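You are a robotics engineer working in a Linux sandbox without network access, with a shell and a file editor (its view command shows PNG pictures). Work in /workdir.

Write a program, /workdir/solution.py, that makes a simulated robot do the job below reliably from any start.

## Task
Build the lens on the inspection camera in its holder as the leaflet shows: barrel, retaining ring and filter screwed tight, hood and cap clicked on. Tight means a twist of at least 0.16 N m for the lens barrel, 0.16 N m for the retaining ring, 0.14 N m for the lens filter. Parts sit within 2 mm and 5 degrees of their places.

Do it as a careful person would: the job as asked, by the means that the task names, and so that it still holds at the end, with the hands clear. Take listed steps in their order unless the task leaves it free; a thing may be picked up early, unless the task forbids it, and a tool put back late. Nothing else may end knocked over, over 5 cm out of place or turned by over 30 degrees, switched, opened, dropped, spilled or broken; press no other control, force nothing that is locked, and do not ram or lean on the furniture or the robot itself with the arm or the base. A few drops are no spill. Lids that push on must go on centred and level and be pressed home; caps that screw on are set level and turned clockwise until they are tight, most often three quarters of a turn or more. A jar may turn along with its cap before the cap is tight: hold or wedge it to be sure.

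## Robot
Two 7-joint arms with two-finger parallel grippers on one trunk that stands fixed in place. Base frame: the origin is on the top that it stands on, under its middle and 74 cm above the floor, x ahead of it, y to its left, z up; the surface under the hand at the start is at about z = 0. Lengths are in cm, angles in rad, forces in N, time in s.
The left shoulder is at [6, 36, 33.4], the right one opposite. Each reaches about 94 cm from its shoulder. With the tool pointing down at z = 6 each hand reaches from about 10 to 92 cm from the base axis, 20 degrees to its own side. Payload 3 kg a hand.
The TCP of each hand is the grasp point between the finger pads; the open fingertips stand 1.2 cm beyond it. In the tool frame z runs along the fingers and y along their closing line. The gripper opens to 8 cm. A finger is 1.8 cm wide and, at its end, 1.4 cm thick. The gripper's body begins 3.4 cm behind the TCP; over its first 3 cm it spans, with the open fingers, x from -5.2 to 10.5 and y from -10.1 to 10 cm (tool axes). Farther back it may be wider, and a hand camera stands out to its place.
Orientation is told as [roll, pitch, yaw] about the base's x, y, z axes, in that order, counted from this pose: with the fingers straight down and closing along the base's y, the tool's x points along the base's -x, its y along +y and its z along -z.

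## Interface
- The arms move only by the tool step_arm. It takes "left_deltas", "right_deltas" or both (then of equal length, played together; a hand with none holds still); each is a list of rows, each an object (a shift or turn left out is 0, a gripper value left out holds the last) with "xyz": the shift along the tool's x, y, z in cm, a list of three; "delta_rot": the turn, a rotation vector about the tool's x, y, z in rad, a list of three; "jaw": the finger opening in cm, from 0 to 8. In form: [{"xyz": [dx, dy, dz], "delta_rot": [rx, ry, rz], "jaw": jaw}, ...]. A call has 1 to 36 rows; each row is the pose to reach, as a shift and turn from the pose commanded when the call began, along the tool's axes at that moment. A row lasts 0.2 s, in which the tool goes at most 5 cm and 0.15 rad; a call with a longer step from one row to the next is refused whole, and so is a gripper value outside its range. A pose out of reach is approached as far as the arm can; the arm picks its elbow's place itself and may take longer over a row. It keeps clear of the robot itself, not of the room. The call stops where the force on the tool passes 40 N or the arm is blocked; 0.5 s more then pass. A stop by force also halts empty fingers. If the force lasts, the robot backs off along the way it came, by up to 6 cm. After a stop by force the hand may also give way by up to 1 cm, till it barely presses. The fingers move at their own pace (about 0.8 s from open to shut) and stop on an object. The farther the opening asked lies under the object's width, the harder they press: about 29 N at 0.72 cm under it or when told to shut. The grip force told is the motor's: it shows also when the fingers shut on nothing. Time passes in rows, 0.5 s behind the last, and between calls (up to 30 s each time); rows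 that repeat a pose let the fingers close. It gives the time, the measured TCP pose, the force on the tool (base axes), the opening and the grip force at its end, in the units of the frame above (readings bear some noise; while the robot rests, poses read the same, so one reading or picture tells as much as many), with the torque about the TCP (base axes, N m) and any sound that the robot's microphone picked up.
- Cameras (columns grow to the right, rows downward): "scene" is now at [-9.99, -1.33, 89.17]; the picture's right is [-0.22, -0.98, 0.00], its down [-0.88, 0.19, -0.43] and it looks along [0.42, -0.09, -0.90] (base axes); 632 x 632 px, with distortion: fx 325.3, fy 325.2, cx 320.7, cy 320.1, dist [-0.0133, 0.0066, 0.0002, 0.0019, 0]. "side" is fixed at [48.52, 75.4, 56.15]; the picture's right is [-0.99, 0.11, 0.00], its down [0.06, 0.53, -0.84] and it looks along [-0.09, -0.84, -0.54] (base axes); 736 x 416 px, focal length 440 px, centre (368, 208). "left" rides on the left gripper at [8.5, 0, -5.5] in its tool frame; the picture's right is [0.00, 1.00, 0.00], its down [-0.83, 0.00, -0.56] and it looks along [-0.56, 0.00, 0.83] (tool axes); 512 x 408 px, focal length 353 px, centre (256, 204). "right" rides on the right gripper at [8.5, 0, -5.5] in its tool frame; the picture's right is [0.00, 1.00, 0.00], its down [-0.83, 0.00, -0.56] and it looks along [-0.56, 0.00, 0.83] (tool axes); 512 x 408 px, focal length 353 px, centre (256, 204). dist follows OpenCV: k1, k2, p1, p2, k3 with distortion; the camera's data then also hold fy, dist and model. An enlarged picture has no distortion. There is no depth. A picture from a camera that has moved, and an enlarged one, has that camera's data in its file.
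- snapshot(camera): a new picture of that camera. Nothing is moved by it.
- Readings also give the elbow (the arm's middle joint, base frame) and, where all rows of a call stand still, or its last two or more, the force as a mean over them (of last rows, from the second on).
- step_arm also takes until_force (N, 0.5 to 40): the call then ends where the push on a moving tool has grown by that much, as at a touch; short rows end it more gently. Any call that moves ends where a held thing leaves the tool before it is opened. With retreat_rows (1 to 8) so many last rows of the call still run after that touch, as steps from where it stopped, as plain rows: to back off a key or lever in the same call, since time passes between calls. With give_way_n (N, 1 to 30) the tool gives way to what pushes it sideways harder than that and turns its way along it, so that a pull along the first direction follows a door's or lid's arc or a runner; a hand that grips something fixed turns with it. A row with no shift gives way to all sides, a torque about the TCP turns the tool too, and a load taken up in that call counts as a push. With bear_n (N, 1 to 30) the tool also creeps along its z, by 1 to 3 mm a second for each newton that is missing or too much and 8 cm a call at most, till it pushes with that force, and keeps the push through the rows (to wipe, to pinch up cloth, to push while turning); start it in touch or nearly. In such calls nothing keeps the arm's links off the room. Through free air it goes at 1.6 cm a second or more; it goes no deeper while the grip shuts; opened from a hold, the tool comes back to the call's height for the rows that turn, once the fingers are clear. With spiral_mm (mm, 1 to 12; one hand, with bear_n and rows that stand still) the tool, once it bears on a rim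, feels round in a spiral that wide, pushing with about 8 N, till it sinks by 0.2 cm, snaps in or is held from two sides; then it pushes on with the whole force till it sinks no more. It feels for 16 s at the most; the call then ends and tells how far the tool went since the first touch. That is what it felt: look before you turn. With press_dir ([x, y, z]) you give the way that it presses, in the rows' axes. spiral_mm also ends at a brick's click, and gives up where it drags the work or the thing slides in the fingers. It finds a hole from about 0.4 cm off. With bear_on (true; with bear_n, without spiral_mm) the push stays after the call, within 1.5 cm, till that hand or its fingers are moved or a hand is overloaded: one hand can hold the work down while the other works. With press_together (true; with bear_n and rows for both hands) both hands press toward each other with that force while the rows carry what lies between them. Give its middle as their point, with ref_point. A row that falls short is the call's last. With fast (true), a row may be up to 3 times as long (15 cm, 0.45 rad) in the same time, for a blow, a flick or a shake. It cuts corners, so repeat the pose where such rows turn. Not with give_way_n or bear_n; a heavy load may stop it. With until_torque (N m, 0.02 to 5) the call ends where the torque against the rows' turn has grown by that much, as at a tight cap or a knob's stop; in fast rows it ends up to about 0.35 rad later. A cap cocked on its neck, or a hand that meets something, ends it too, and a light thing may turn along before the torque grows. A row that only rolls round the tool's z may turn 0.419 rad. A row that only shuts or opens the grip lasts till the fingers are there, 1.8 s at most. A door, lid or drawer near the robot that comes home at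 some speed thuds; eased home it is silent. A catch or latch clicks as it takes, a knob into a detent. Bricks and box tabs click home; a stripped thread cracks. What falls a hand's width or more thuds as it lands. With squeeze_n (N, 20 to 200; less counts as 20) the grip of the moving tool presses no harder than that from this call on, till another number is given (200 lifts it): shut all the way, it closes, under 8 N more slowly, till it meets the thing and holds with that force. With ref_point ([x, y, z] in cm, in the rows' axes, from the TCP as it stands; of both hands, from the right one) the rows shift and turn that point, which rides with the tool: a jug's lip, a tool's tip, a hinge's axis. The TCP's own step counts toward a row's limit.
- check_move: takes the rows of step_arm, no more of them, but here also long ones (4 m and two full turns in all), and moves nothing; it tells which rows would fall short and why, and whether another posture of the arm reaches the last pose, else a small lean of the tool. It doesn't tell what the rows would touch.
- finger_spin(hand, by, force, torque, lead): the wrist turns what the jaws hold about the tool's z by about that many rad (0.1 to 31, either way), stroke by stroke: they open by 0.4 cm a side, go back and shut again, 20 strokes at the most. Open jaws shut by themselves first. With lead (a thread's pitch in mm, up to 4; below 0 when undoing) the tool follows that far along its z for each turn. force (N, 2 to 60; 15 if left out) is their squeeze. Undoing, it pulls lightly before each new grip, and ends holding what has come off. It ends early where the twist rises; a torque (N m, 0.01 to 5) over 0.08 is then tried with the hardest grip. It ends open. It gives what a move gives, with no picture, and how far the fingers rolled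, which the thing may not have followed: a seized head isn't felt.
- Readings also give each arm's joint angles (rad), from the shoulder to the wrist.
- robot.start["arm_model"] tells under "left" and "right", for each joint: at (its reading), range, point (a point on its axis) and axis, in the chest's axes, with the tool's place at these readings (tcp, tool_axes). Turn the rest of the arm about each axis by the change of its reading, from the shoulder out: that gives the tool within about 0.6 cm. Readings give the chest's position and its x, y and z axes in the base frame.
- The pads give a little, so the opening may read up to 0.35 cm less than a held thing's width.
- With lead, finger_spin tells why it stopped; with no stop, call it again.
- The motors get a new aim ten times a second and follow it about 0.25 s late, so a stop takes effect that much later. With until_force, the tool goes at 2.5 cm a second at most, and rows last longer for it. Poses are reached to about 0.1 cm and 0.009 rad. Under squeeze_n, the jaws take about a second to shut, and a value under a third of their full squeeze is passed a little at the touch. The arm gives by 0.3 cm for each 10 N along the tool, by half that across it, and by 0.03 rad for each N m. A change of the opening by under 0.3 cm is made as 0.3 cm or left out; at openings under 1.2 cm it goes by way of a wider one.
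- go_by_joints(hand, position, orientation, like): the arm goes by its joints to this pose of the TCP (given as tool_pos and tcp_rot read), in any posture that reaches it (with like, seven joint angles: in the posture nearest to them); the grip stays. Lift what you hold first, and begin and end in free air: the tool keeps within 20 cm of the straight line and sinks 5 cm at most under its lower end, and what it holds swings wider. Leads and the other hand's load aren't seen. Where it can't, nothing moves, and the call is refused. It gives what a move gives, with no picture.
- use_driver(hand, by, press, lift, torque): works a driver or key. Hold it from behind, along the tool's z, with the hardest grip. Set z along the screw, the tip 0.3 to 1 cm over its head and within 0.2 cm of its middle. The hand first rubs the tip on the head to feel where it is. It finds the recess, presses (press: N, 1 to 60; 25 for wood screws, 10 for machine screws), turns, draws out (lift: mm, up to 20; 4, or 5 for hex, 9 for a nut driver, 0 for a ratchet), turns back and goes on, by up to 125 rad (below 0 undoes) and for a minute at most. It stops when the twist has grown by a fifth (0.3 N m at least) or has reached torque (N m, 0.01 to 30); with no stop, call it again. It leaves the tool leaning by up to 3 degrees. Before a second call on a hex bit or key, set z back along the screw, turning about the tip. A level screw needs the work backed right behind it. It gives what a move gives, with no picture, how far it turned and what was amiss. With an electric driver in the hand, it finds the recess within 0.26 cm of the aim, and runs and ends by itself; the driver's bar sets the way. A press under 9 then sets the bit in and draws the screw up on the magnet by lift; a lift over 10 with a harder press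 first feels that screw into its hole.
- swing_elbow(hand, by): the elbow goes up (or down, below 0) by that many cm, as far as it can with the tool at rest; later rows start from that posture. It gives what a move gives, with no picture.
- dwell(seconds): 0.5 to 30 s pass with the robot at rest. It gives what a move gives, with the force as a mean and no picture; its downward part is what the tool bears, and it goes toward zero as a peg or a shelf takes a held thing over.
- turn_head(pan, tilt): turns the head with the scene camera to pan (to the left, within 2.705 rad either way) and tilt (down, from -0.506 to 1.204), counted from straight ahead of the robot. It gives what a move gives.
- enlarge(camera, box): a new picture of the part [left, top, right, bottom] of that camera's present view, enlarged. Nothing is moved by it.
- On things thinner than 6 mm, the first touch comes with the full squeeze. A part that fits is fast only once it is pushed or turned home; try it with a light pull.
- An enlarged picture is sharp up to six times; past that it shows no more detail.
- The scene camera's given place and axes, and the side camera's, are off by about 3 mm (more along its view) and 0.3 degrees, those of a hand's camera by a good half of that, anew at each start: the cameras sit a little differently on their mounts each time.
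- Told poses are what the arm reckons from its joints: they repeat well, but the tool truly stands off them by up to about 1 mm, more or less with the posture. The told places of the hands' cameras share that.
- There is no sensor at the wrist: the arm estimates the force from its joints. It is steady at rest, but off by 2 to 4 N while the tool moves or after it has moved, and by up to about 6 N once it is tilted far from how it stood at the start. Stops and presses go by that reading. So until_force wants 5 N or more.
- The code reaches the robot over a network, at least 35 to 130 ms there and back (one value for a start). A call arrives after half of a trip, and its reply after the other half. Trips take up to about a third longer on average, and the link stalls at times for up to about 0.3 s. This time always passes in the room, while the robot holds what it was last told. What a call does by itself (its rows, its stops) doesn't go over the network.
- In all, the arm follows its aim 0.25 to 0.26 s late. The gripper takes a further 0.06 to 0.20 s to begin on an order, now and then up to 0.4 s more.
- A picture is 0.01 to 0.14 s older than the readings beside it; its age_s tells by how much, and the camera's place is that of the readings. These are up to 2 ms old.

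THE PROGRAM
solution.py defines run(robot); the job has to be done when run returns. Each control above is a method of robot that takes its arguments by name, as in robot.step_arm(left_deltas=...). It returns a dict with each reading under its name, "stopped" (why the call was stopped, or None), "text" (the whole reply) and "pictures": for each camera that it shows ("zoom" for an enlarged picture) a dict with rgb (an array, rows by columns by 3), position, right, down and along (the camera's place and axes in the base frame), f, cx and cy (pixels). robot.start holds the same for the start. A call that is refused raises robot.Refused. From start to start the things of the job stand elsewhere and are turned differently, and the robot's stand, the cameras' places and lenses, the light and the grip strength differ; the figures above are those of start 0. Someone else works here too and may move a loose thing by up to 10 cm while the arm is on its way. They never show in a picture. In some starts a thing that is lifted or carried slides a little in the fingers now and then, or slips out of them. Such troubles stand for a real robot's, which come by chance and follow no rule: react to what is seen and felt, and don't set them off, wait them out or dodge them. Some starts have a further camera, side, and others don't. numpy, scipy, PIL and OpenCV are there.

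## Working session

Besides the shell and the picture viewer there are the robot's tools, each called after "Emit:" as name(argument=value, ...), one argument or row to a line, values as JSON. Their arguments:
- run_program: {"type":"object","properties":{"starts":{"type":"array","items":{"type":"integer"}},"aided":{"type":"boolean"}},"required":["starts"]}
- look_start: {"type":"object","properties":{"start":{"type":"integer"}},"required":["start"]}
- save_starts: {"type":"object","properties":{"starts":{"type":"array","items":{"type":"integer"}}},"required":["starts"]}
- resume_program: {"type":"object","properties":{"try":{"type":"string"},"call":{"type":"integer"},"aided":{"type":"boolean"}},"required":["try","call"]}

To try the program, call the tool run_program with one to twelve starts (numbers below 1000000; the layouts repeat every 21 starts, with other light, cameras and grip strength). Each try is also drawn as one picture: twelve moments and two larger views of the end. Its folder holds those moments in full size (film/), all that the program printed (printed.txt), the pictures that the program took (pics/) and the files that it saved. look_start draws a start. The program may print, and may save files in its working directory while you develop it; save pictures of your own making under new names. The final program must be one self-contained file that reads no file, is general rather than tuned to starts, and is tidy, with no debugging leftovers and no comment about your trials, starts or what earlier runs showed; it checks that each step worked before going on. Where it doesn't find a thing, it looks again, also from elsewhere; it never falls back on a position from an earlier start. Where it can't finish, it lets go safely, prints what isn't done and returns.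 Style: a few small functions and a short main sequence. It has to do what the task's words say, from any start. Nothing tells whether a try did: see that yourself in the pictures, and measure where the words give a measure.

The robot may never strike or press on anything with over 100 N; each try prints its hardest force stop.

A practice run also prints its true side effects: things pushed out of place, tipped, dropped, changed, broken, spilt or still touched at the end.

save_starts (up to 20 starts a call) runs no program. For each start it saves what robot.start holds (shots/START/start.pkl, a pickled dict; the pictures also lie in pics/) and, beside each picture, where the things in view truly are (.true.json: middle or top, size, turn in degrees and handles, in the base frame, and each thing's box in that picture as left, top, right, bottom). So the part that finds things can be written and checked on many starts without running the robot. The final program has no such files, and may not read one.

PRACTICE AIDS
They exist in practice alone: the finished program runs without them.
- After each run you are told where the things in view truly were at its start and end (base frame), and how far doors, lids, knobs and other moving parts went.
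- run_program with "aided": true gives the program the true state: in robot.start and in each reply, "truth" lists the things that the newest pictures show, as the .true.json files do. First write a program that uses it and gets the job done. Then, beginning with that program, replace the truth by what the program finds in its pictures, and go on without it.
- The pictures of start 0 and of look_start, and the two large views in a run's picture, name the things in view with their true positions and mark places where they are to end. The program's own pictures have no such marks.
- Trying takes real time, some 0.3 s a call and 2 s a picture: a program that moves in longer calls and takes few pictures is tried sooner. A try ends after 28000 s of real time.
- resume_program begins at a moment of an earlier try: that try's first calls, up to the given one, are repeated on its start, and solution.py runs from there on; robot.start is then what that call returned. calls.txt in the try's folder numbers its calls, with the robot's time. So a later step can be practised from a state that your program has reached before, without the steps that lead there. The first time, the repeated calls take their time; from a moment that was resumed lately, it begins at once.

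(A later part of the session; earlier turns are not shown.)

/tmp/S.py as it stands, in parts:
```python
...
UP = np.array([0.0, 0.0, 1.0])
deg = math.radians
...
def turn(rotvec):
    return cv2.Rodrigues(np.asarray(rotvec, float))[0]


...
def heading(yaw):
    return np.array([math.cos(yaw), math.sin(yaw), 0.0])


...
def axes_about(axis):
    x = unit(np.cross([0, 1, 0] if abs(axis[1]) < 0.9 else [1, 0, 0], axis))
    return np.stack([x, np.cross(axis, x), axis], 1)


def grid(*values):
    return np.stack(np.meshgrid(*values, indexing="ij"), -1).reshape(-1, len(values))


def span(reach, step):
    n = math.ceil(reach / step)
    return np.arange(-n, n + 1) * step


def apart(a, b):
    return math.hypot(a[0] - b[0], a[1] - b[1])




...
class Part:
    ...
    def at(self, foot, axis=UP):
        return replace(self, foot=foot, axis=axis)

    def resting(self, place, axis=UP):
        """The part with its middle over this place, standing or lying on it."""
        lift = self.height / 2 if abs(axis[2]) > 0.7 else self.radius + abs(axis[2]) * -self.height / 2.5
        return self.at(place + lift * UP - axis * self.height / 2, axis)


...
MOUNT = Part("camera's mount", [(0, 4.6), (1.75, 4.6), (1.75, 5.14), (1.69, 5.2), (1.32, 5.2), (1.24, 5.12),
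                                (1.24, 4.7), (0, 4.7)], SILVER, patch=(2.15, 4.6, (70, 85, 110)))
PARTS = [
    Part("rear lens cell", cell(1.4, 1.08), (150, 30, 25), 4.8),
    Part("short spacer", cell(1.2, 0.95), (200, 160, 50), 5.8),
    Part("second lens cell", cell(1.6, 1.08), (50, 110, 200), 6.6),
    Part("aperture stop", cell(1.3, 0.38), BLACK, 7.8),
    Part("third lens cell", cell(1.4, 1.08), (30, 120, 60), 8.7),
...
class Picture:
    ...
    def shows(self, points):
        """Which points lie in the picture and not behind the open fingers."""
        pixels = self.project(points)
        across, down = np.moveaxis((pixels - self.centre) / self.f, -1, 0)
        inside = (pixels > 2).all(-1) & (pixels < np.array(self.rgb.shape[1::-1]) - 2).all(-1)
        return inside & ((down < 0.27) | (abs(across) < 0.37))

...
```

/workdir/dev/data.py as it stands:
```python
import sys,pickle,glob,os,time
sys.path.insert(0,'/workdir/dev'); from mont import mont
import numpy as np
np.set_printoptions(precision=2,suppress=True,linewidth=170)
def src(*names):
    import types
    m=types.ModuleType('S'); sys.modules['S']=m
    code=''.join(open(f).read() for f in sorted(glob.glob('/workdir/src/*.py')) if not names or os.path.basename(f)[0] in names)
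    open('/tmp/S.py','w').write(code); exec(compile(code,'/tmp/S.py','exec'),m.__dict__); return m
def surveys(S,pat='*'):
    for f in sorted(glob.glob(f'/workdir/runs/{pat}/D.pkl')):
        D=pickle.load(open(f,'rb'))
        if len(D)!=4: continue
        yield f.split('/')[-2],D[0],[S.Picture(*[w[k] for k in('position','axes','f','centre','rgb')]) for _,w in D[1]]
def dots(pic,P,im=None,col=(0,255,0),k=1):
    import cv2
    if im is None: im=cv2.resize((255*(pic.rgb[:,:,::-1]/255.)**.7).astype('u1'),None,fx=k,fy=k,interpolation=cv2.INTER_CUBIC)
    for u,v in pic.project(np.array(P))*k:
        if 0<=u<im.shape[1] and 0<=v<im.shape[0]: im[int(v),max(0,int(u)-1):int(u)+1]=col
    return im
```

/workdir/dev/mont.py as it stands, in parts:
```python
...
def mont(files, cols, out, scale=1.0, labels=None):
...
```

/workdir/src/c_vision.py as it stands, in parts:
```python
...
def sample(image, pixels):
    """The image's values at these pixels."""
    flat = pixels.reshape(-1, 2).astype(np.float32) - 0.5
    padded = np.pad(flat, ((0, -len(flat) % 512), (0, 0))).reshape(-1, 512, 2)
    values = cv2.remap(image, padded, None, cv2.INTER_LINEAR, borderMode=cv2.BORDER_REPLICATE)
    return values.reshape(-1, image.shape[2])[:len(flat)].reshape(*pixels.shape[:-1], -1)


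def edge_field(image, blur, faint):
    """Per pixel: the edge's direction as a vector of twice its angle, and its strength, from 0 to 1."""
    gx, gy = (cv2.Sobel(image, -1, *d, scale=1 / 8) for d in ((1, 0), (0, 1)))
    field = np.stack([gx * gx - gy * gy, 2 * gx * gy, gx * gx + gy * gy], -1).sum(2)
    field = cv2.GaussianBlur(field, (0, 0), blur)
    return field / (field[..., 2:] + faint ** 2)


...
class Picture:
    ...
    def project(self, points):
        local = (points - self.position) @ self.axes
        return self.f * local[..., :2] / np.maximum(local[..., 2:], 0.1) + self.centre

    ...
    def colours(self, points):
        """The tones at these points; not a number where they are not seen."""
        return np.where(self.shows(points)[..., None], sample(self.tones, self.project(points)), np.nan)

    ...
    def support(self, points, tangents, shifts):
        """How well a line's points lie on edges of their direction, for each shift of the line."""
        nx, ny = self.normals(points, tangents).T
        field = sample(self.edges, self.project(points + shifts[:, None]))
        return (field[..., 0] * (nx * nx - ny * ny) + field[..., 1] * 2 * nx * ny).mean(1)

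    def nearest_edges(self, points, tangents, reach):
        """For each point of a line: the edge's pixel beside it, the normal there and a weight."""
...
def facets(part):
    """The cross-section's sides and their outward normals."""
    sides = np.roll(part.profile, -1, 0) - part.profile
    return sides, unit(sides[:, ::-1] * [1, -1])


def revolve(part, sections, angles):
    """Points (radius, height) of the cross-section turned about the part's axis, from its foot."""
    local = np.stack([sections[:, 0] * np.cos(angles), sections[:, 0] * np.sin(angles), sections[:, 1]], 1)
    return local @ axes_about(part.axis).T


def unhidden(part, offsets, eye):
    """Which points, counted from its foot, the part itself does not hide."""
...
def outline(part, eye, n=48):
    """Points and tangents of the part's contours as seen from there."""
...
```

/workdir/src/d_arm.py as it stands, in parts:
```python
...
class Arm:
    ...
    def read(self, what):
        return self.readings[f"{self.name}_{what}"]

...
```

View /workdir/out/l.png

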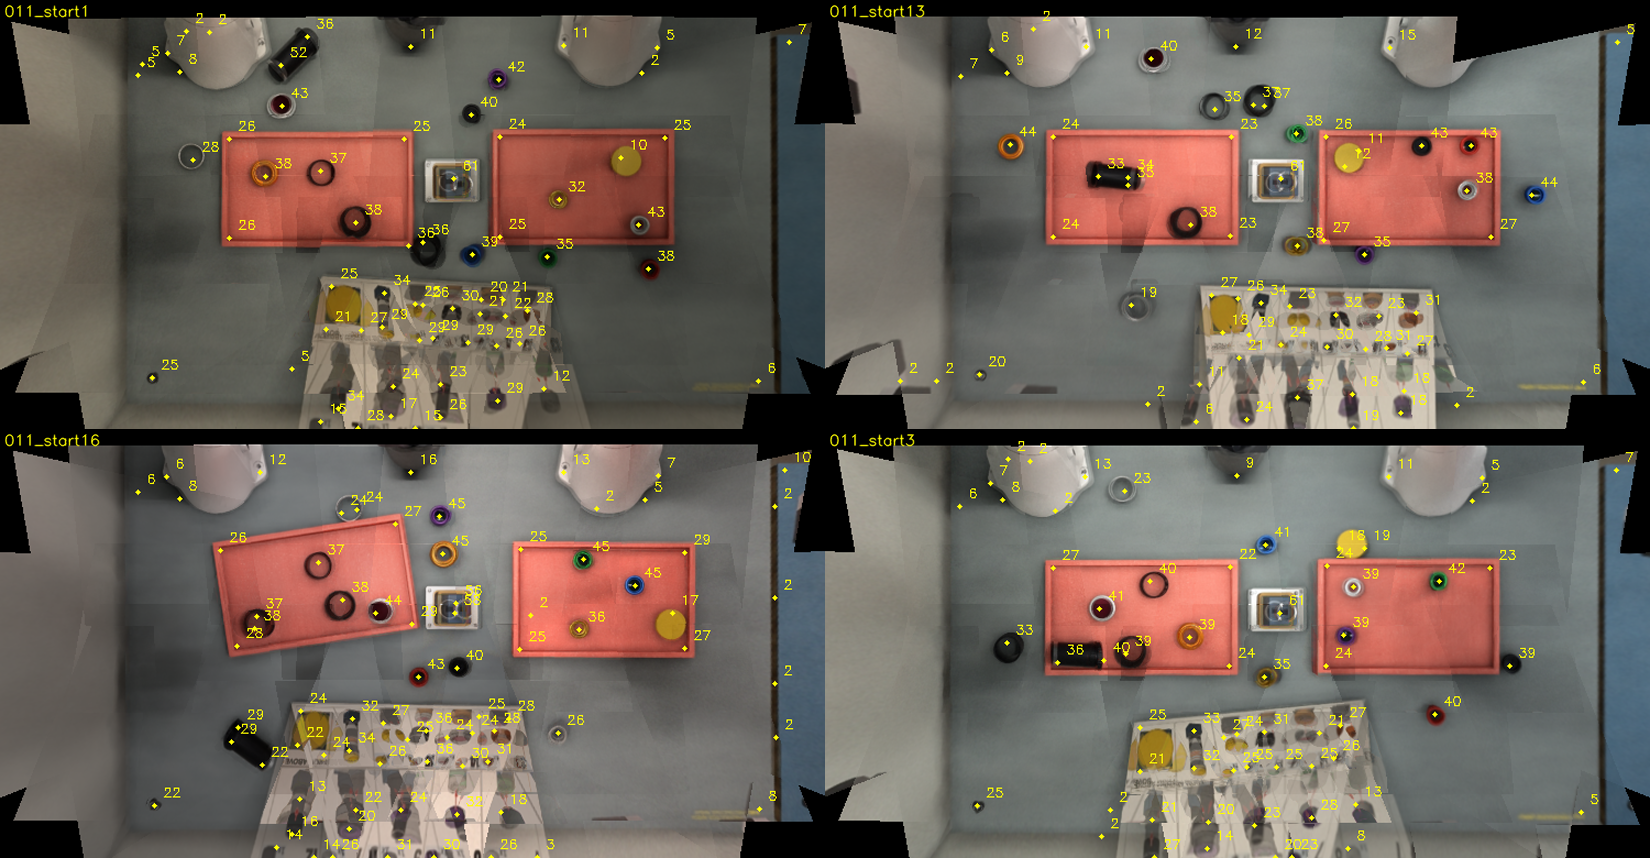

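```bash
cd /workdir && cat >> src/c_vision.py <<'E'


def colour_match(part, pictures):
    """How like its own colours the pictures are where the part would be, from 0 to 1."""
    sides, normals = facets(part)
    skin = np.array([(*(corner + side * k), *normal) for corner, side, normal in zip(part.profile, sides, normals)
                     for k in np.linspace(0, 1, round(np.linalg.norm(side) / 0.2) + 2)[1:-1]])
    skin, angles = np.repeat(skin, 16, 0), np.tile(np.arange(16) * math.tau / 16, len(skin))
    upward = revolve(part, skin[:, 2:], angles)[:, 2] > 0.85
    areas = [(revolve(part, skin[upward, :2], angles[upward]), part.colour)]
    if part.patch:
        areas.append((revolve(part, np.tile(part.patch[:2], (16, 1)), angles[:16]), part.patch[2]))
    match = 1.0
    for offsets, colour in areas:
        tones = np.concatenate([picture.colours(part.foot + offsets[unhidden(part, offsets, picture.position)])
                                for picture in pictures])
        if np.isfinite(tones).any():
            miss = np.nanmedian(tones, 0) - np.log(np.add(colour, 25))
            match /= 1 + (miss.mean() / 0.7) ** 4 + (np.linalg.norm(miss - miss.mean()) / 0.35) ** 4
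    return match


def search(part, pictures, shifts):
    """The best of these shifts of the part, and how well its outline then fits the pictures."""
    fit = np.mean([picture.support(*outline(part, picture.position, 32), shifts) for picture in pictures], 0)
    return part.at(part.foot + shifts[fit.argmax()], part.axis), fit.max()
E
python3 - <<'E'
s=open('/workdir/src/c_vision.py').read()
s=s.replace('''    flat = pixels.reshape(-1, 2).astype(np.float32) - 0.5
    padded = np.pad(flat, ((0, -len(flat) % 512), (0, 0))).reshape(-1, 512, 2)
    values = cv2.remap(image, padded, None, cv2.INTER_LINEAR, borderMode=cv2.BORDER_REPLICATE)
    return values.reshape(-1, image.shape[2])[:len(flat)].reshape(*pixels.shape[:-1], -1)
''','''    flat = pixels.reshape(-1, 2).astype(np.float32) - 0.5
    padded = np.pad(flat, ((0, 512 - len(flat) % 512), (0, 0))).reshape(-1, 512, 2)
    values = cv2.remap(image, padded, None, cv2.INTER_LINEAR, borderMode=cv2.BORDER_REPLICATE)
    return values.reshape(-1, 3)[:len(flat)].reshape(*pixels.shape[:-1], 3)
''')
open('/workdir/src/c_vision.py','w').write(s)
E
git init -q . 2>/dev/null; mv src/d_arm.py src/e_arm.py; rm -rf .git
cat > src/d_bench.py <<'E'


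# ---------------------------------------------------------------- the bench

@dataclass
class Block:
    """A box whose edges along its z are rounded; with no width it is a cylinder."""
    middle: np.ndarray
    axes: np.ndarray
    half: tuple
    rounding: float = 0.0

    def distance(self, points):
        x, y, z = np.moveaxis(abs((points - self.middle) @ self.axes) - self.half, -1, 0)
        side = np.hypot(np.maximum(x, 0), np.maximum(y, 0)) + np.minimum(np.maximum(x, y), 0) - self.rounding
        return np.hypot(np.maximum(side, 0), np.maximum(z, 0)) + np.minimum(np.maximum(side, z), 0)


def upright(x, y, yaw, half_x, half_y, top, rounding=0.0):
    return Block(np.array([x, y, 0]), turn(yaw * UP), (half_x, half_y, top), rounding)


TRAY_FLOOR, TRAY_RIM, RIM_WIDTH = 0.8, 1.7, 1.3
LEAFLET_WIDTH, LEAFLET_LENGTH, LEAFLET_LEAN, LEAFLET_DEPTH = 42.0, 29.7, deg(26.5), 19.3
PIXEL = 0.2                                 # of views from the top


def top_view(z):
    xs, ys = np.arange(-4, 72, PIXEL), np.arange(-76, 76, PIXEL)
    return grid(xs, ys, [z]).reshape(len(xs), len(ys), 3)


def find_edge(pictures, side):
    """How far to this side the bench ends."""
    xs, ys = np.arange(15, 60, 1.5), np.arange(45, 80, 0.25)
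    points = grid(xs, side * ys, [0]).reshape(len(xs), len(ys), 3)
    steps = np.concatenate([p.colours(points + [0, 1, 0]) - p.colours(points - [0, 1, 0]) for p in pictures])
    steps = np.linalg.norm(np.ma.median(np.ma.masked_invalid(steps), 0).filled(0), axis=1)
    return side * ys[steps.argmax()]


def find_leaflet(pictures):
    """The middle of its lower edge and its heading, from the paper's bright border."""
    up = np.array([math.sin(LEAFLET_LEAN), 0, math.cos(LEAFLET_LEAN)])
    border = [([0, y, 0], -up) for y in np.linspace(-0.47, 0.47, 16) * LEAFLET_WIDTH]
    border += [(s * up + [0, way * LEAFLET_WIDTH / 2, 0], [0, way, 0]) for s in range(1, 16, 2) for way in (1, -1)]
    points, outward = np.moveaxis(np.array(border), 1, 0)
    best, reach = np.array([48.0, 0.0, 0.0]), np.array([16, 28, 0.25])
    for step in (1.0, 0.2):
        poses = best + grid(span(reach[0], step), span(reach[1], step), span(reach[2], step / 20))
        turned = Rotation.from_rotvec(poses[:, 2:] * UP).as_matrix().transpose(0, 2, 1)
        inside, outside = ((points + way * step * outward) @ turned + poses[:, None] * [1, 1, 0] for way in (-1, 1))
        rise = sum(np.nan_to_num(np.clip((p.colours(inside) - p.colours(outside))[..., 0], -0.3, 0.3)) for p in pictures)
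        best, reach = poses[rise.sum(1).argmax()], np.array([1.2, 1.2, 0.06])
    return best


def find_trays(pictures, limits):
    """The outer rectangles of the reddish trays."""
    points = top_view(TRAY_RIM)
    redness = np.fmin.reduce([picture.colours(points) @ [1, -1, 0] for picture in pictures])
    mask = (redness > 0.3) & (limits[0] < points[..., 1]) & (points[..., 1] < limits[1])
    trays = []
    for contour in cv2.findContours(mask.astype(np.uint8), cv2.RETR_EXTERNAL, cv2.CHAIN_APPROX_NONE)[0]:
        if cv2.contourArea(contour) * PIXEL ** 2 > 150:
            rim = points[contour[:, 0, 1], contour[:, 0, 0]]
            middle, size, yaw = cv2.minAreaRect(rim[:, :2].astype(np.float32))
            fit = least_squares(lambda v: upright(*v, 99).distance(rim) + PIXEL / 2,
                                [*middle, deg(yaw), size[0] / 2, size[1] / 2], loss="cauchy", f_scale=0.15)
            trays.append(upright(*fit.x, TRAY_RIM))
    return trays


def find_spots(pictures):
    """Places where edges of all directions lie close together."""
    points, total, count = top_view(1.5), 0, 0
    for picture in pictures:
        tones = picture.colours(points)
        seen = cv2.erode(np.isfinite(tones[..., 0]).astype(np.uint8), np.ones((9, 9)))
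        field = cv2.GaussianBlur(edge_field(np.nan_to_num(tones), 0.7, 0.15) * seen[..., None], (0, 0), 1.8 / PIXEL)
        weight = cv2.blur(seen.astype(np.float32), (25, 25)) ** 4
        total, count = total + weight * (field[..., 2] - np.hypot(field[..., 0], field[..., 1])), count + weight
    busy = total / (count + 0.05)
    return points[(busy == maximum_filter(busy, 15)) & (busy > 0.06)]
E
cat > dev/t3.py <<'E'
from data import *
import cv2
S=src(*'abcd'); ims=[]
for name,T,W in surveys(S):
    t0=time.time(); lim=[S.find_edge(W,s) for s in(-1,1)]; t1=time.time(); L=S.find_leaflet(W); t2=time.time(); tr=S.find_trays(W,lim); t3=time.time(); sp=S.find_spots(W)
    l=T.get('leaflet'); 
    if l: y=np.radians(l['yaw']+90); lt=np.r_[np.array(l['centre'][:2])-9.65*S.heading(y)[:2],y]
    print(name,np.array(lim),np.diff(lim),'leaf',L,L-lt if l else '',[np.r_[t.middle[:2],np.array(t.half[:2])*2] for t in tr],len(sp),np.diff([t0,t1,t2,t3,time.time()]))
    if len(ims)<6 and name[:3]=='011':
        p=W[-1]; up=np.array([np.sin(S.LEAFLET_LEAN),0,np.cos(S.LEAFLET_LEAN)])
        P=np.array([s*up+[0,w*21,0] for s in np.arange(0,29.7,.5) for w in(1,-1)]+[[0,y,0] for y in np.arange(-21,21,.5)])@S.turn(L[2]*S.UP).T+[*L[:2],0]
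        ims.append(dots(p,P)); 
        P=[t.middle+t.axes@[*(np.array([a,b])*(np.array(t.half[:2])-w)),1.7] for t in tr for w in(0,1.3) for u in np.linspace(-1,1,30) for a,b in((u,1),(u,-1),(1,u),(-1,u))]+[[x,lim[0],0] for x in range(0,70,2)]
        ims.append(dots(W[-7],P)); ims.append(dots(W[-2],P))
mont(ims,3,'out/l.png',1.1)
E
python3 dev/t3.py
```

```text
009_start20 [-68.5   52.25] [120.75] leaf [ 42.6  -15.     0.05] [ 0.24  0.01 -0.  ] [array([ 27.91, -31.87,  20.76,  34.93]), array([27.11, 16.1 , 33.2 , 20.76])] 60 [0.05 1.98 0.34 0.77]
010_start0 [-55.5  66. ] [121.5] leaf [ 51.2  -10.8   -0.03]  [array([ 32.09, -37.21,  34.59,  20.78]), array([31.95, 11.23, 32.93, 20.69])] 55 [0.04 1.74 0.32 0.76]
010_start10 [-45.25  56.75] [102.] leaf [45.6   0.6  -0.04] [ 0.14  0.06 -0.01] [array([31.94, 21.2 , 20.71, 33.  ]), array([ 31.96, -27.33,  35.15,  21.02])] 54 [0.04 1.74 0.32 0.77]
010_start11 [-64.    56.75] [120.75] leaf [ 51.4  -10.6   -0.02] [ 0.55 -0.27 -0.  ] [array([ 35.18, -31.05,  20.82,  34.95]), array([32.27, 20.89, 32.85, 20.75])] 52 [0.04 1.81 0.34 0.78]
010_start4 [-64.  57.] [121.] leaf [48.4  -2.2  -0.02] [0.14 0.06 0.01] [array([31.92, 21.22, 32.97, 20.83]), array([ 32.03, -27.2 ,  35.  ,  20.91])] 55 [0.04 1.69 0.29 0.65]
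010_start7 [-45.    56.75] [101.75] leaf [ 49.8  -11.8   -0.11] [ 0.1  -0.01 -0.01] [array([ 31.7 , -27.4 ,  20.82,  35.01]), array([31.89, 21.21, 32.63, 20.8 ])] 52 [0.03 1.52 0.28 0.63]
010_start8 [-74.25  66.  ] [140.25] leaf [ 50.8  -16.4   -0.01]  [array([ 34.9 , -40.69,  20.9 ,  34.82]), array([32.09, 11.3 , 20.82, 32.8 ])] 56 [0.03 1.48 0.27 0.64]
011_start1 [-54.   66.5] [120.5] leaf [50.    4.2  -0.05]  [array([ 32.2 , -17.2 ,  34.6 ,  20.59]), array([31.96, 30.8 , 20.66, 33.  ])] 51 [0.04 1.83 0.32 0.76]
011_start13 [-54.25  66.75] [121.] leaf [51.   14.4  -0.01] [ 0.25 -0.07  0.01] [array([31.99, 31.28, 32.77, 20.67]), array([ 31.9 , -17.4 ,  20.79,  34.6 ])] 50 [0.04 1.7  0.3  0.71]
011_start16 [-54.5   66.25] [120.75] leaf [48.8  -1.2  -0.02] [-0.05 -0.17 -0.  ] [array([29.08, 34.58, 32.63, 20.44]), array([ 26.24, -17.5 ,  20.82,  34.84])] 52 [0.04 1.8  0.31 0.73]
011_start3 [-54.75  66.75] [121.5] leaf [50.   1.8  0.1] [ 0.41 -0.36  0.01] [array([ 32.08, -17.57,  34.66,  20.72]), array([31.96, 31.1 , 32.8 , 20.67])] 51 [0.04 1.82 0.33 0.75]
011_start5 [-54.5  67. ] [121.5] leaf [45.4   8.4  -0.03] [0.44 0.06 0.  ] [array([ 27.17, -17.3 ,  35.2 ,  20.94]), array([27.  , 31.46, 20.73, 32.72])] 53 [0.04 1.68 0.3  0.72]
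011_start6 [-54.25  66.25] [120.5] leaf [50.2  -1.4   0.03] [ 0.35 -0.13  0.01] [array([ 35.26, -18.04,  34.97,  20.68]), array([31.87, 31.11, 20.46, 32.38])] 49 [0.04 1.85 0.33 0.8 ]
011_start9 [-54.5  67. ] [121.5] leaf [51.8   4.2   0.03]  [array([35.21, 30.89, 32.76, 20.76]), array([ 32.02, -17.43,  34.67,  20.64])] 52 [0.04 1.87 0.34 0.74]
```

```bash
cd /workdir && cat > dev/t4.py <<'E'
from data import *
S=src(*'abcd')
for name,T,W in surveys(S):
  out=[]
  for side in(-1,1):
    xs, ys = np.r_[np.arange(4,21,1.),np.arange(45, 63, 1.)], np.arange(44, 80, 0.25)
    points = S.grid(xs, side * ys, [0]).reshape(len(xs), len(ys), 3)
    steps = np.concatenate([p.colours(points + [0, side, 0]) - p.colours(points - [0, side, 0]) for p in W])
    m=np.ma.median(np.ma.masked_invalid(steps), 0).filled(0)
    st = np.linalg.norm(m, axis=1); ch=np.linalg.norm(m-m.mean(1,keepdims=True),axis=1)
    out.append([(float(ys[i]*side),round(float(st[i]),2),round(float(ch[i]),2)) for i in np.flatnonzero((st==S.maximum_filter(st,9))&(st>.06))])
  print(name,*out)
E
python3 dev/t4.py
```

```text
009_start20 [(-66.5, 0.18, 0.04), (-68.75, 0.57, 0.01), (-76.75, 0.06, 0.0)] [(52.25, 1.32, 0.18), (54.25, 1.13, 0.41)]
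010_start0 [(-71.25, 0.16, 0.01), (-74.0, 0.51, 0.01)] [(47.25, 0.87, 0.14), (49.25, 0.7, 0.38), (75.5, 0.06, 0.01)]
010_start10 [(-45.75, 0.06, 0.0), (-62.0, 0.22, 0.04), (-64.25, 0.57, 0.0)] [(57.0, 1.5, 0.28), (58.75, 1.35, 0.52), (76.75, 0.09, 0.02)]
010_start11 [(-62.0, 0.27, 0.06), (-64.25, 0.69, 0.0)] [(56.75, 1.54, 0.26), (58.75, 1.42, 0.49)]
010_start4 [(-61.75, 0.28, 0.05), (-64.0, 0.76, 0.0)] [(57.0, 1.53, 0.25), (59.0, 1.38, 0.49), (76.75, 0.09, 0.03)]
010_start7 [(-62.0, 0.24, 0.05), (-64.25, 0.63, 0.01)] [(56.75, 1.54, 0.26), (58.75, 1.35, 0.49), (76.25, 0.07, 0.02)]
010_start8 [(-72.0, 0.2, 0.05), (-74.25, 0.66, 0.01)] [(47.5, 1.0, 0.06), (49.5, 0.83, 0.3), (74.25, 0.06, 0.01), (75.75, 0.07, 0.0)]
011_start1 [(-51.75, 0.2, 0.02), (-54.25, 0.49, 0.0)] [(66.5, 1.44, 0.25), (68.5, 1.3, 0.46)]
011_start13 [(-52.0, 0.24, 0.06), (-54.5, 0.58, 0.01)] [(66.75, 1.55, 0.29), (68.75, 1.37, 0.5)]
011_start16 [(-52.25, 0.2, 0.06), (-54.75, 0.49, 0.0)] [(66.25, 1.5, 0.3), (68.25, 1.32, 0.54)]
011_start3 [(-52.25, 0.29, 0.05), (-54.5, 0.69, 0.0)] [(66.75, 1.56, 0.22), (68.75, 1.39, 0.46)]
011_start5 [(-44.0, 0.06, 0.0), (-52.25, 0.2, 0.05), (-54.75, 0.48, 0.0)] [(67.0, 1.4, 0.25), (69.0, 1.21, 0.46)]
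011_start6 [(-52.0, 0.25, 0.05), (-54.5, 0.62, 0.0)] [(66.25, 1.65, 0.28), (68.25, 1.49, 0.51)]
011_start9 [(-52.0, 0.24, 0.05), (-54.5, 0.53, 0.01)] [(67.0, 1.54, 0.32), (69.0, 1.36, 0.53)]
```

View /workdir/out/l.png

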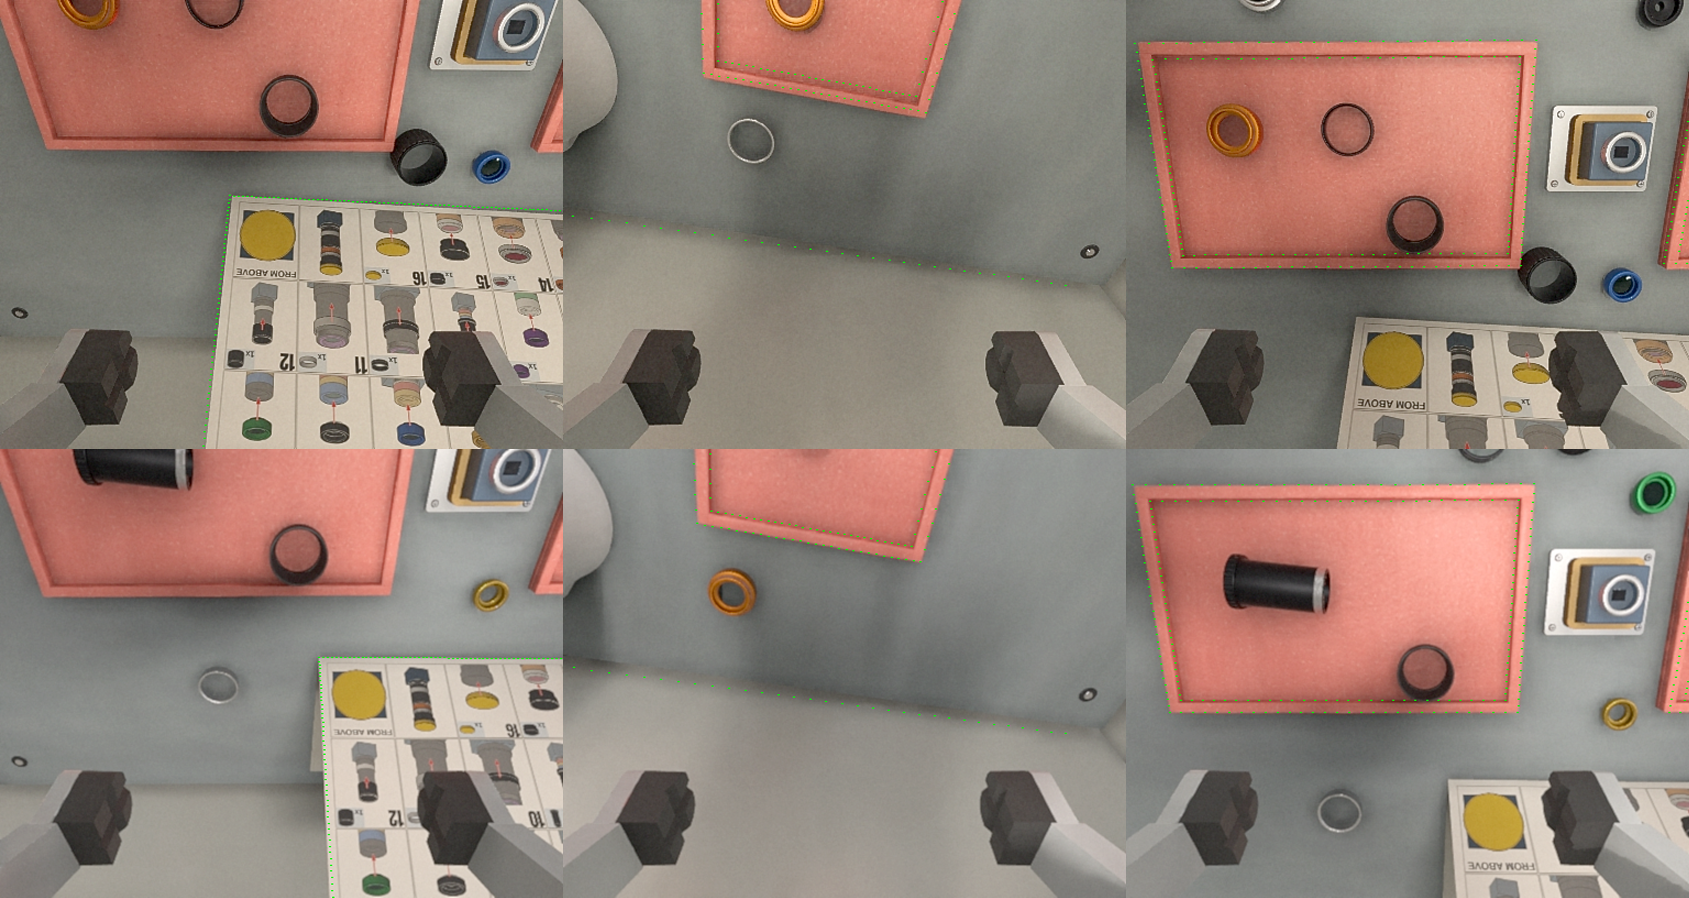

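```bash
cd /workdir && python3 - <<'E'
s=open('src/d_bench.py').read()
a=s.index('def find_edge'); b=s.index('def find_leaflet')
s=s[:a]+'''def find_edge(pictures, side):
    """How far to this side the bench's top goes."""
    xs, ys = np.arange(4, 63, 1.0), np.arange(44, 80, 0.25)
    points = grid(xs, side * ys, [0]).reshape(len(xs), len(ys), 3)
    steps = np.ma.masked_invalid([p.colours(points + [0, 1, 0]) - p.colours(points - [0, 1, 0]) for p in pictures])
    steps = np.linalg.norm(np.ma.median(np.ma.median(steps, 0), 0).filled(0), axis=1)
    return side * (ys[np.argmax(steps > 0.8 * steps.max())] - 0.7)


'''+s[b:]
s+='''

class Bench:
    """What stands where."""

    def __init__(self):
        self.parts = [replace(part) for part in PARTS]
        self.mount, self.built, self.trays = replace(MOUNT), [], []
        self.limits = [-52.0, 52.0]
        self.fixtures = [upright(0, 0, 0, 200, 200, 0), upright(-3, 0, 0, 0, 0, 14, 6.5), upright(-8, 0, 0, 3, 0, 90, 3)]
        for y in (-36, 36):
            self.fixtures += [upright(6, y, 0, 0, 0, 28, 7.2), upright(-1, y, 0, 6, 2, 9, 7.5)]

    def learn(self, pictures):
        self.limits = [find_edge(pictures, side) for side in (-1, 1)]
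        self.trays = find_trays(pictures, self.limits)
        x, y, yaw = find_leaflet(pictures)
        axes = turn(yaw * UP) @ turn([0, LEAFLET_LEAN, 0])
        self.fixtures += [Block([x, y, 0] + axes[:, 0] * 6.5, axes, (7, LEAFLET_WIDTH / 2 + 0.5, LEAFLET_LENGTH + 0.5)),
                          upright(x + LEAFLET_DEPTH + 20, 0, 0, 20, 200, 200)]

    def floor(self, points):
        """The points moved onto the mat or the tray under them."""
        points = points * [1, 1, 0]
        within = sum(tray.distance(points) < -RIM_WIDTH / 2 for tray in self.trays)
        return points + np.multiply.outer(within * TRAY_FLOOR, UP)

    def furniture(self):
        return self.fixtures + [upright(0, y + np.sign(y) * 20, 0, 200, 20, 200) for y in self.limits]

    def judge(self, part, spot, pictures, axes):
        """The part as it best fits the pictures near this spot, and how well it does."""
        pictures = [picture for picture in pictures if picture.shows(spot + grid([-2, 2], [-2, 2], [0])).all()]
        pictures = sorted(pictures, key=lambda picture: apart(picture.position, spot))[:4]
        reach = part.radius if len(axes) == 1 else max(part.radius, part.height / 2)
        places = self.floor(spot + grid(span(reach, 0.2), span(reach, 0.2), [0]))
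        guesses = [search(part.resting(self.floor(spot), axis), pictures, places - self.floor(spot))
                   for axis in axes if pictures]
        guess, fit = max(guesses, key=lambda guess: guess[1], default=(part, 0))
        return guess, fit and fit * colour_match(guess, pictures)
'''
open('src/d_bench.py','w').write(s)
E
cat > dev/t5.py <<'E'
from data import *
import cv2
S=src(*'abcd')
LY=[S.heading(a) for a in np.arange(24)*np.pi/12]
for name,T,W in list(surveys(S))[int(sys.argv[1]):int(sys.argv[2])]:
    b=S.Bench(); b.learn(W); t0=time.time()
    sp=S.find_spots(W); sp=sp[np.min([f.distance(sp+[0,0,1]) for f in b.furniture()],0)>1]
    print(name,np.array(b.limits),len(sp))
    for p in [b.mount]+b.parts:
        if 'barrel' in p.name: continue
        R=[b.judge(p,s,W,[S.UP]) for s in sp]; R.sort(key=lambda r:-r[1])
        t=np.array(T[p.name]['centre']) if p.name in T else R[0][0].middle
        good=[r for r in R if r[1] and S.apart(r[0].middle,t)<1]; bad=[r for r in R if r[1] and S.apart(r[0].middle,t)>=1]
        who=min(T,key=lambda n:S.apart(T[n]['centre'],bad[0][0].middle))
        print('  %-17s'%p.name,('%.2f %s'%(good[0][1],good[0][0].middle-t)) if good else 'NONE','| %.2f'%bad[0][1],who,'%.1f'%S.apart(T[who]['centre'],bad[0][0].middle))
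    print(time.time()-t0)
E
python3 dev/t5.py 0 2
```

```text
009_start20 [-67.55  51.3 ] 27
  camera's mount    0.71 [0. 0. 0.] | 0.22 short spacer 2.7
  rear lens cell    0.62 [ 0.2 -0.1  0. ] | 0.13 retaining ring 0.2
  short spacer      0.57 [ 0.  -0.2  0. ] | 0.34 retaining ring 0.2
  second lens cell  0.67 [ 0.  -0.2  0. ] | 0.04 third lens cell 0.2
  aperture stop     0.80 [ 0.2  -0.1  -0.05] | 0.51 third lens cell 0.2
  third lens cell   0.61 [ 0.4 -0.1  0. ] | 0.06 second lens cell 0.2
  long spacer       0.65 [0.  0.1 0. ] | 0.34 lens filter 9.9
  front lens cell   0.78 [ 0.  -0.1  0. ] | 0.09 aperture stop 0.2
  iris ring         0.61 [0.  0.2 0. ] | 0.79 lens hood 0.4
  scale ring        0.51 [0.  0.2 0. ] | 0.74 lens filter 0.1
  focus ring        0.51 [0.  0.1 0. ] | 0.89 lens hood 0.1
  retaining ring    0.65 [ 0.1 -0.2  0. ] | 0.12 dust cap 0.2
  lens filter       0.73 [-0.1  0.   0. ] | 0.06 short spacer 0.4
  lens hood         0.74 [0.  0.1 0. ] | 0.33 focus ring 0.2
  dust cap          0.71 [ 0.   -0.2  -0.05] | 0.06 lens hood 0.1
3.7467925548553467
010_start0 [-72.8   46.55] 27
  camera's mount    0.53 [0. 0. 0.] | 0.29 iris ring 1.7
  rear lens cell    0.48 [-0.1  0.   0. ] | 0.12 lens filter 0.7
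  short spacer      0.52 [-0.1  0.2  0. ] | 0.49 retaining ring 0.2
  second lens cell  0.59 [0.1 0.  0. ] | 0.04 inspection camera 0.2
  aperture stop     0.66 [ 0.    0.2  -0.05] | 0.38 retaining ring 0.3
  third lens cell   0.70 [-0.1 -0.1  0. ] | 0.05 inspection camera 0.2
  long spacer       0.61 [ 0.  -0.1  0. ] | 0.62 inspection camera 0.2
  front lens cell   0.60 [-0.2  0.1  0. ] | 0.08 inspection camera 0.2
  iris ring         0.94 [0.1 0.2 0. ] | 0.59 lens hood 0.1
  scale ring        0.85 [0.1 0.1 0. ] | 0.52 inspection camera 0.6
  focus ring        0.49 [0.2 0.1 0. ] | 0.63 iris ring 1.1
  retaining ring    0.83 [0.1 0.  0. ] | 0.14 dust cap 0.2
  lens filter       0.69 [0.1 0.1 0. ] | 0.10 scale ring 0.1
  lens hood         0.86 [0.1 0.2 0. ] | 0.38 focus ring 0.2
  dust cap          0.75 [ 0.    0.   -0.05] | 0.05 scale ring 0.5
3.661848783493042
```

```bash
cd /workdir && cat >> src/c_vision.py <<'E'


def align(scene, slack, reaches):
    """The unknowns that lay the outlines on the pictures' edges, and the share that then lies on them.

    scene(unknowns) lists pairs of picture and part, slack tells how far from 0 each unknown may be,
    and reaches how far beside the outline edges are sought, round by round.
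    """
    x, slack = np.zeros(len(slack)), np.array(slack)
    for reach in reaches:
        lines = []
        for picture, part in scene(x):
            scale = picture.scale(part.middle)
            points, tangents = outline(part, picture.position, int(np.clip(3 * scale, 40, 120)))
            edges, normals, weights = picture.nearest_edges(points, tangents, max(reach * scale, 1.5))
            inside = ((edges > 3) & (edges < np.array(picture.rgb.shape[1::-1]) - 3)).all(1)
            lines.append(((points - part.foot) @ axes_about(part.axis), edges, normals / max(0.7, 0.025 * scale),
                          weights * inside))

        def misses(unknowns):
            return np.concatenate([((picture.project(part.foot + local @ axes_about(part.axis).T) - edges) * normals).sum(1)
                                   for (picture, part), (local, edges, normals, _) in zip(scene(unknowns), lines)])

        weights, before = np.concatenate([line[3] for line in lines]), misses(x)
        J = np.stack([misses(x + step) - before for step in np.diag(slack) * 1e-3], 1) * 1e3
        after = before
        for tolerance in np.geomspace(max(reach / 0.06, 1), 1, 6):
            weighted = J.T * weights / (1 + (after / tolerance) ** 2) ** 2 / 10
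            step = -np.linalg.solve(weighted @ J + np.eye(len(x)), weighted @ before + x / slack)
            after = before + J @ step
        x = x + step * slack
    return x, np.mean(weights * np.exp(-after ** 2))


def refine(part, picture, rise=0.001, lean=0.001, reaches=(0.12, 0.06)):
    """The part fitted to the picture, free to rise and lean by about so much, and how well it fits."""
    def moved(x):
        axis = turn(x[3:]) @ part.axis
        return part.at(part.middle + x[:3] - axis * part.height / 2, axis)

    x, fit = align(lambda x: [(picture, moved(x))], [0.3, 0.3, rise, lean, lean, 0.1], reaches)
    return moved(x), fit
E
python3 - <<'E'
s=open('src/d_bench.py').read()
s=s.replace('''        guess, fit = max(guesses, key=lambda guess: guess[1], default=(part, 0))
        return guess, fit and fit * colour_match(guess, pictures)
''','''        guess, fit = max(guesses, key=lambda guess: guess[1], default=(part, 0))
        if fit < 0.2 or (colour := colour_match(guess, pictures)) < 0.2:
            return guess, 0
        return guess, colour * np.mean([refine(guess, picture, reaches=(0.25, 0.15))[1] for picture in pictures])
''')
open('src/d_bench.py','w').write(s)
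s=open('dev/t5.py').read()
s=s.replace("bad=[r for r in R if r[1] and S.apart(r[0].middle,t)>=1]","bad=[r for r in R if r[1] and S.apart(r[0].middle,t)>=1]+[(p.at(t),0)]")
s=s.replace("print('  %-17s'%p.name,('%.2f %s'%(good[0][1],good[0][0].middle-t)) if good else 'NONE','| %.2f'%bad[0][1],who,'%.1f'%S.apart(T[who]['centre'],bad[0][0].middle))","print(p.name[:9],('%d'%(100*good[0][1])) if good else 'NONE',*(['(%d %s)'%(100*bad[0][1],who[:9])] if bad[0][1]>.5*(good[0][1] if good else 0) else []),end=', ')")
s=s.replace("        R=[b.judge","        R=[b.judge").replace("        t=np.array","        if p is b.mount: sp=[s for s in sp if S.apart(s,R[0][0].foot)>5]\n        t=np.array")
open('dev/t5.py','w').write(s)
E
python3 dev/t5.py 0 14
```

```text
009_start20 [-67.55  51.3 ] 27
camera's  43, rear lens 48, short spa 39, second le 41, aperture  85 (45 rear lens), third len 45, long spac 42, front len 49, iris ring 45 (38 lens hood), scale rin 51 (51 lens filt), focus rin 47 (50 lens hood), retaining 39, lens filt 50, lens hood 55 (28 lens barr), dust cap 71, 3.938403367996216
010_start0 [-72.8   46.55] 27
camera's  38 (31 lens hood), rear lens 28, short spa 40 (24 retaining), second le 41, aperture  62 (39 long spac), third len 53, long spac 53, front len 45, iris ring 71 (53 lens hood), scale rin 61 (40 lens filt), focus rin 47 (39 lens hood), retaining 55, lens filt 44, lens hood 59, dust cap 69, 4.272575855255127
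010_start10 [-63.3   56.05] 24
camera's  45 (23 aperture ), rear lens 38, short spa NONE (24 dust cap), second le 46, aperture  57, third len 48, long spac 64 (61 short spa), front len 36, iris ring 63 (35 lens hood), scale rin 26 (51 lens filt), focus rin 21 (27 lens barr), retaining 48, lens filt 36, lens hood 34 (23 lens barr), dust cap 71, 3.8085381984710693
010_start11 [-63.05  55.8 ] 25
camera's  23 (23 short spa), rear lens 46, short spa 36 (22 retaining), second le 59, aperture  63 (50 front len), third len 40, long spac 52, front len 36, iris ring 75 (52 lens hood), scale rin 47 (51 lens filt), focus rin 73 (42 lens hood), retaining 64, lens filt 60, lens hood 65 (34 focus rin), dust cap 54, 4.317598342895508
010_start4 [-63.05  56.05] 29
camera's  20 (20 long spac), rear lens 55, short spa 42, second le 31, aperture  31 (39 third len), third len 52, long spac 53 (28 leaflet), front len 36, iris ring 47 (46 scale rin), scale rin 42 (54 lens filt), focus rin 30 (31 scale rin), retaining 54, lens filt 35, lens hood 46 (44 scale rin), dust cap 72, 4.879731893539429
010_start7 [-63.3  55.8] 28
camera's  29 (19 lens filt), rear lens 41, short spa 41, second le 27, aperture  47 (34 lens barr), third len 33, long spac 58, front len 38, iris ring 15 (31 lens hood), scale rin 59 (56 lens filt), focus rin 32 (31 lens barr), retaining 21 (12 dust cap), lens filt 46, lens hood 32 (31 lens barr), dust cap 58, 4.458717584609985
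010_start8 [-73.3  46.8] 28
camera's  23 (22 short spa), rear lens 31, short spa 31 (20 retaining), second le 38, aperture  69 (35 inspectio), third len 65, long spac 46, front len 43, iris ring 30 (45 lens hood), scale rin 48 (41 lens filt), focus rin 39 (28 lens barr), retaining 37, lens filt 46, lens hood 37 (24 focus rin), dust cap NONE, 4.362149477005005
011_start1 [-53.05  65.55] 28
camera's  14 (14 lens barr), rear lens 32, short spa 60, second le 13, aperture  58 (49 third len), third len 39, long spac 13 (16 inspectio), front len 33, iris ring 18 (34 focus rin), scale rin 46, focus rin 54 (30 lens hood), retaining 51, lens filt NONE, lens hood 32 (38 focus rin), dust cap 65, 4.971583843231201
011_start13 [-53.05  65.8 ] 28
camera's  25 (20 lens filt), rear lens 58, short spa 32 (18 retaining), second le 64, aperture  60 (60 front len), third len 35, long spac 45, front len 32, iris ring 44 (54 focus rin), scale rin 54 (38 lens filt), focus rin 45 (23 lens hood), retaining 50, lens filt 32, lens hood 32 (24 focus rin), dust cap NONE (22 dust cap), 4.568427562713623
011_start16 [-53.55  65.3 ] 30
camera's  19 (18 front len), rear lens 47, short spa 52 (29 dust cap), second le 20, aperture  50 (33 front len), third len 41, long spac 47, front len 39, iris ring 20 (25 lens hood), scale rin 40 (59 lens filt), focus rin 54, retaining 38 (21 dust cap), lens filt 53, lens hood 35 (24 lens barr), dust cap 67, 4.845543146133423
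011_start3 [-53.55  65.8 ] 29
camera's  29 (23 second le), rear lens 28, short spa 33 (21 retaining), second le 39, aperture  38 (35 focus rin), third len 26, long spac 40 (23 scale rin), front len 36, iris ring 28 (55 lens hood), scale rin 77 (53 lens filt), focus rin 82, retaining 58, lens filt 55, lens hood 48 (41 focus rin), dust cap 64, 4.823301076889038
011_start5 [-53.3   66.05] 25
camera's  59, rear lens 44, short spa 24 (30 retaining), second le 17, aperture  45 (47 front len), third len 18, long spac 31, front len 24, iris ring 13 (42 lens hood), scale rin 37 (52 lens filt), focus rin 25 (33 lens hood), retaining 37, lens filt 43, lens hood 41 (21 lens barr), dust cap 55, 4.409305572509766
011_start6 [-53.3  65.3] 26
camera's  37 (27 long spac), rear lens 15, short spa 37, second le 38, aperture  49 (25 front len), third len 48, long spac 40, front len 46, iris ring 28 (29 lens hood), scale rin 32 (47 lens filt), focus rin 22 (15 lens hood), retaining 37, lens filt 47, lens hood 18 (16 lens barr), dust cap 45, 4.525095462799072
011_start9 [-53.3   66.05] 28
camera's  28 (20 iris ring), rear lens 27, short spa 36 (18 dust cap), second le 57, aperture  84 (54 front len), third len 57, long spac 50, front len 34, iris ring 37 (46 lens hood), scale rin 68, focus rin 66 (37 lens hood), retaining 42, lens filt 41, lens hood 62, dust cap 49, 4.747584104537964
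```

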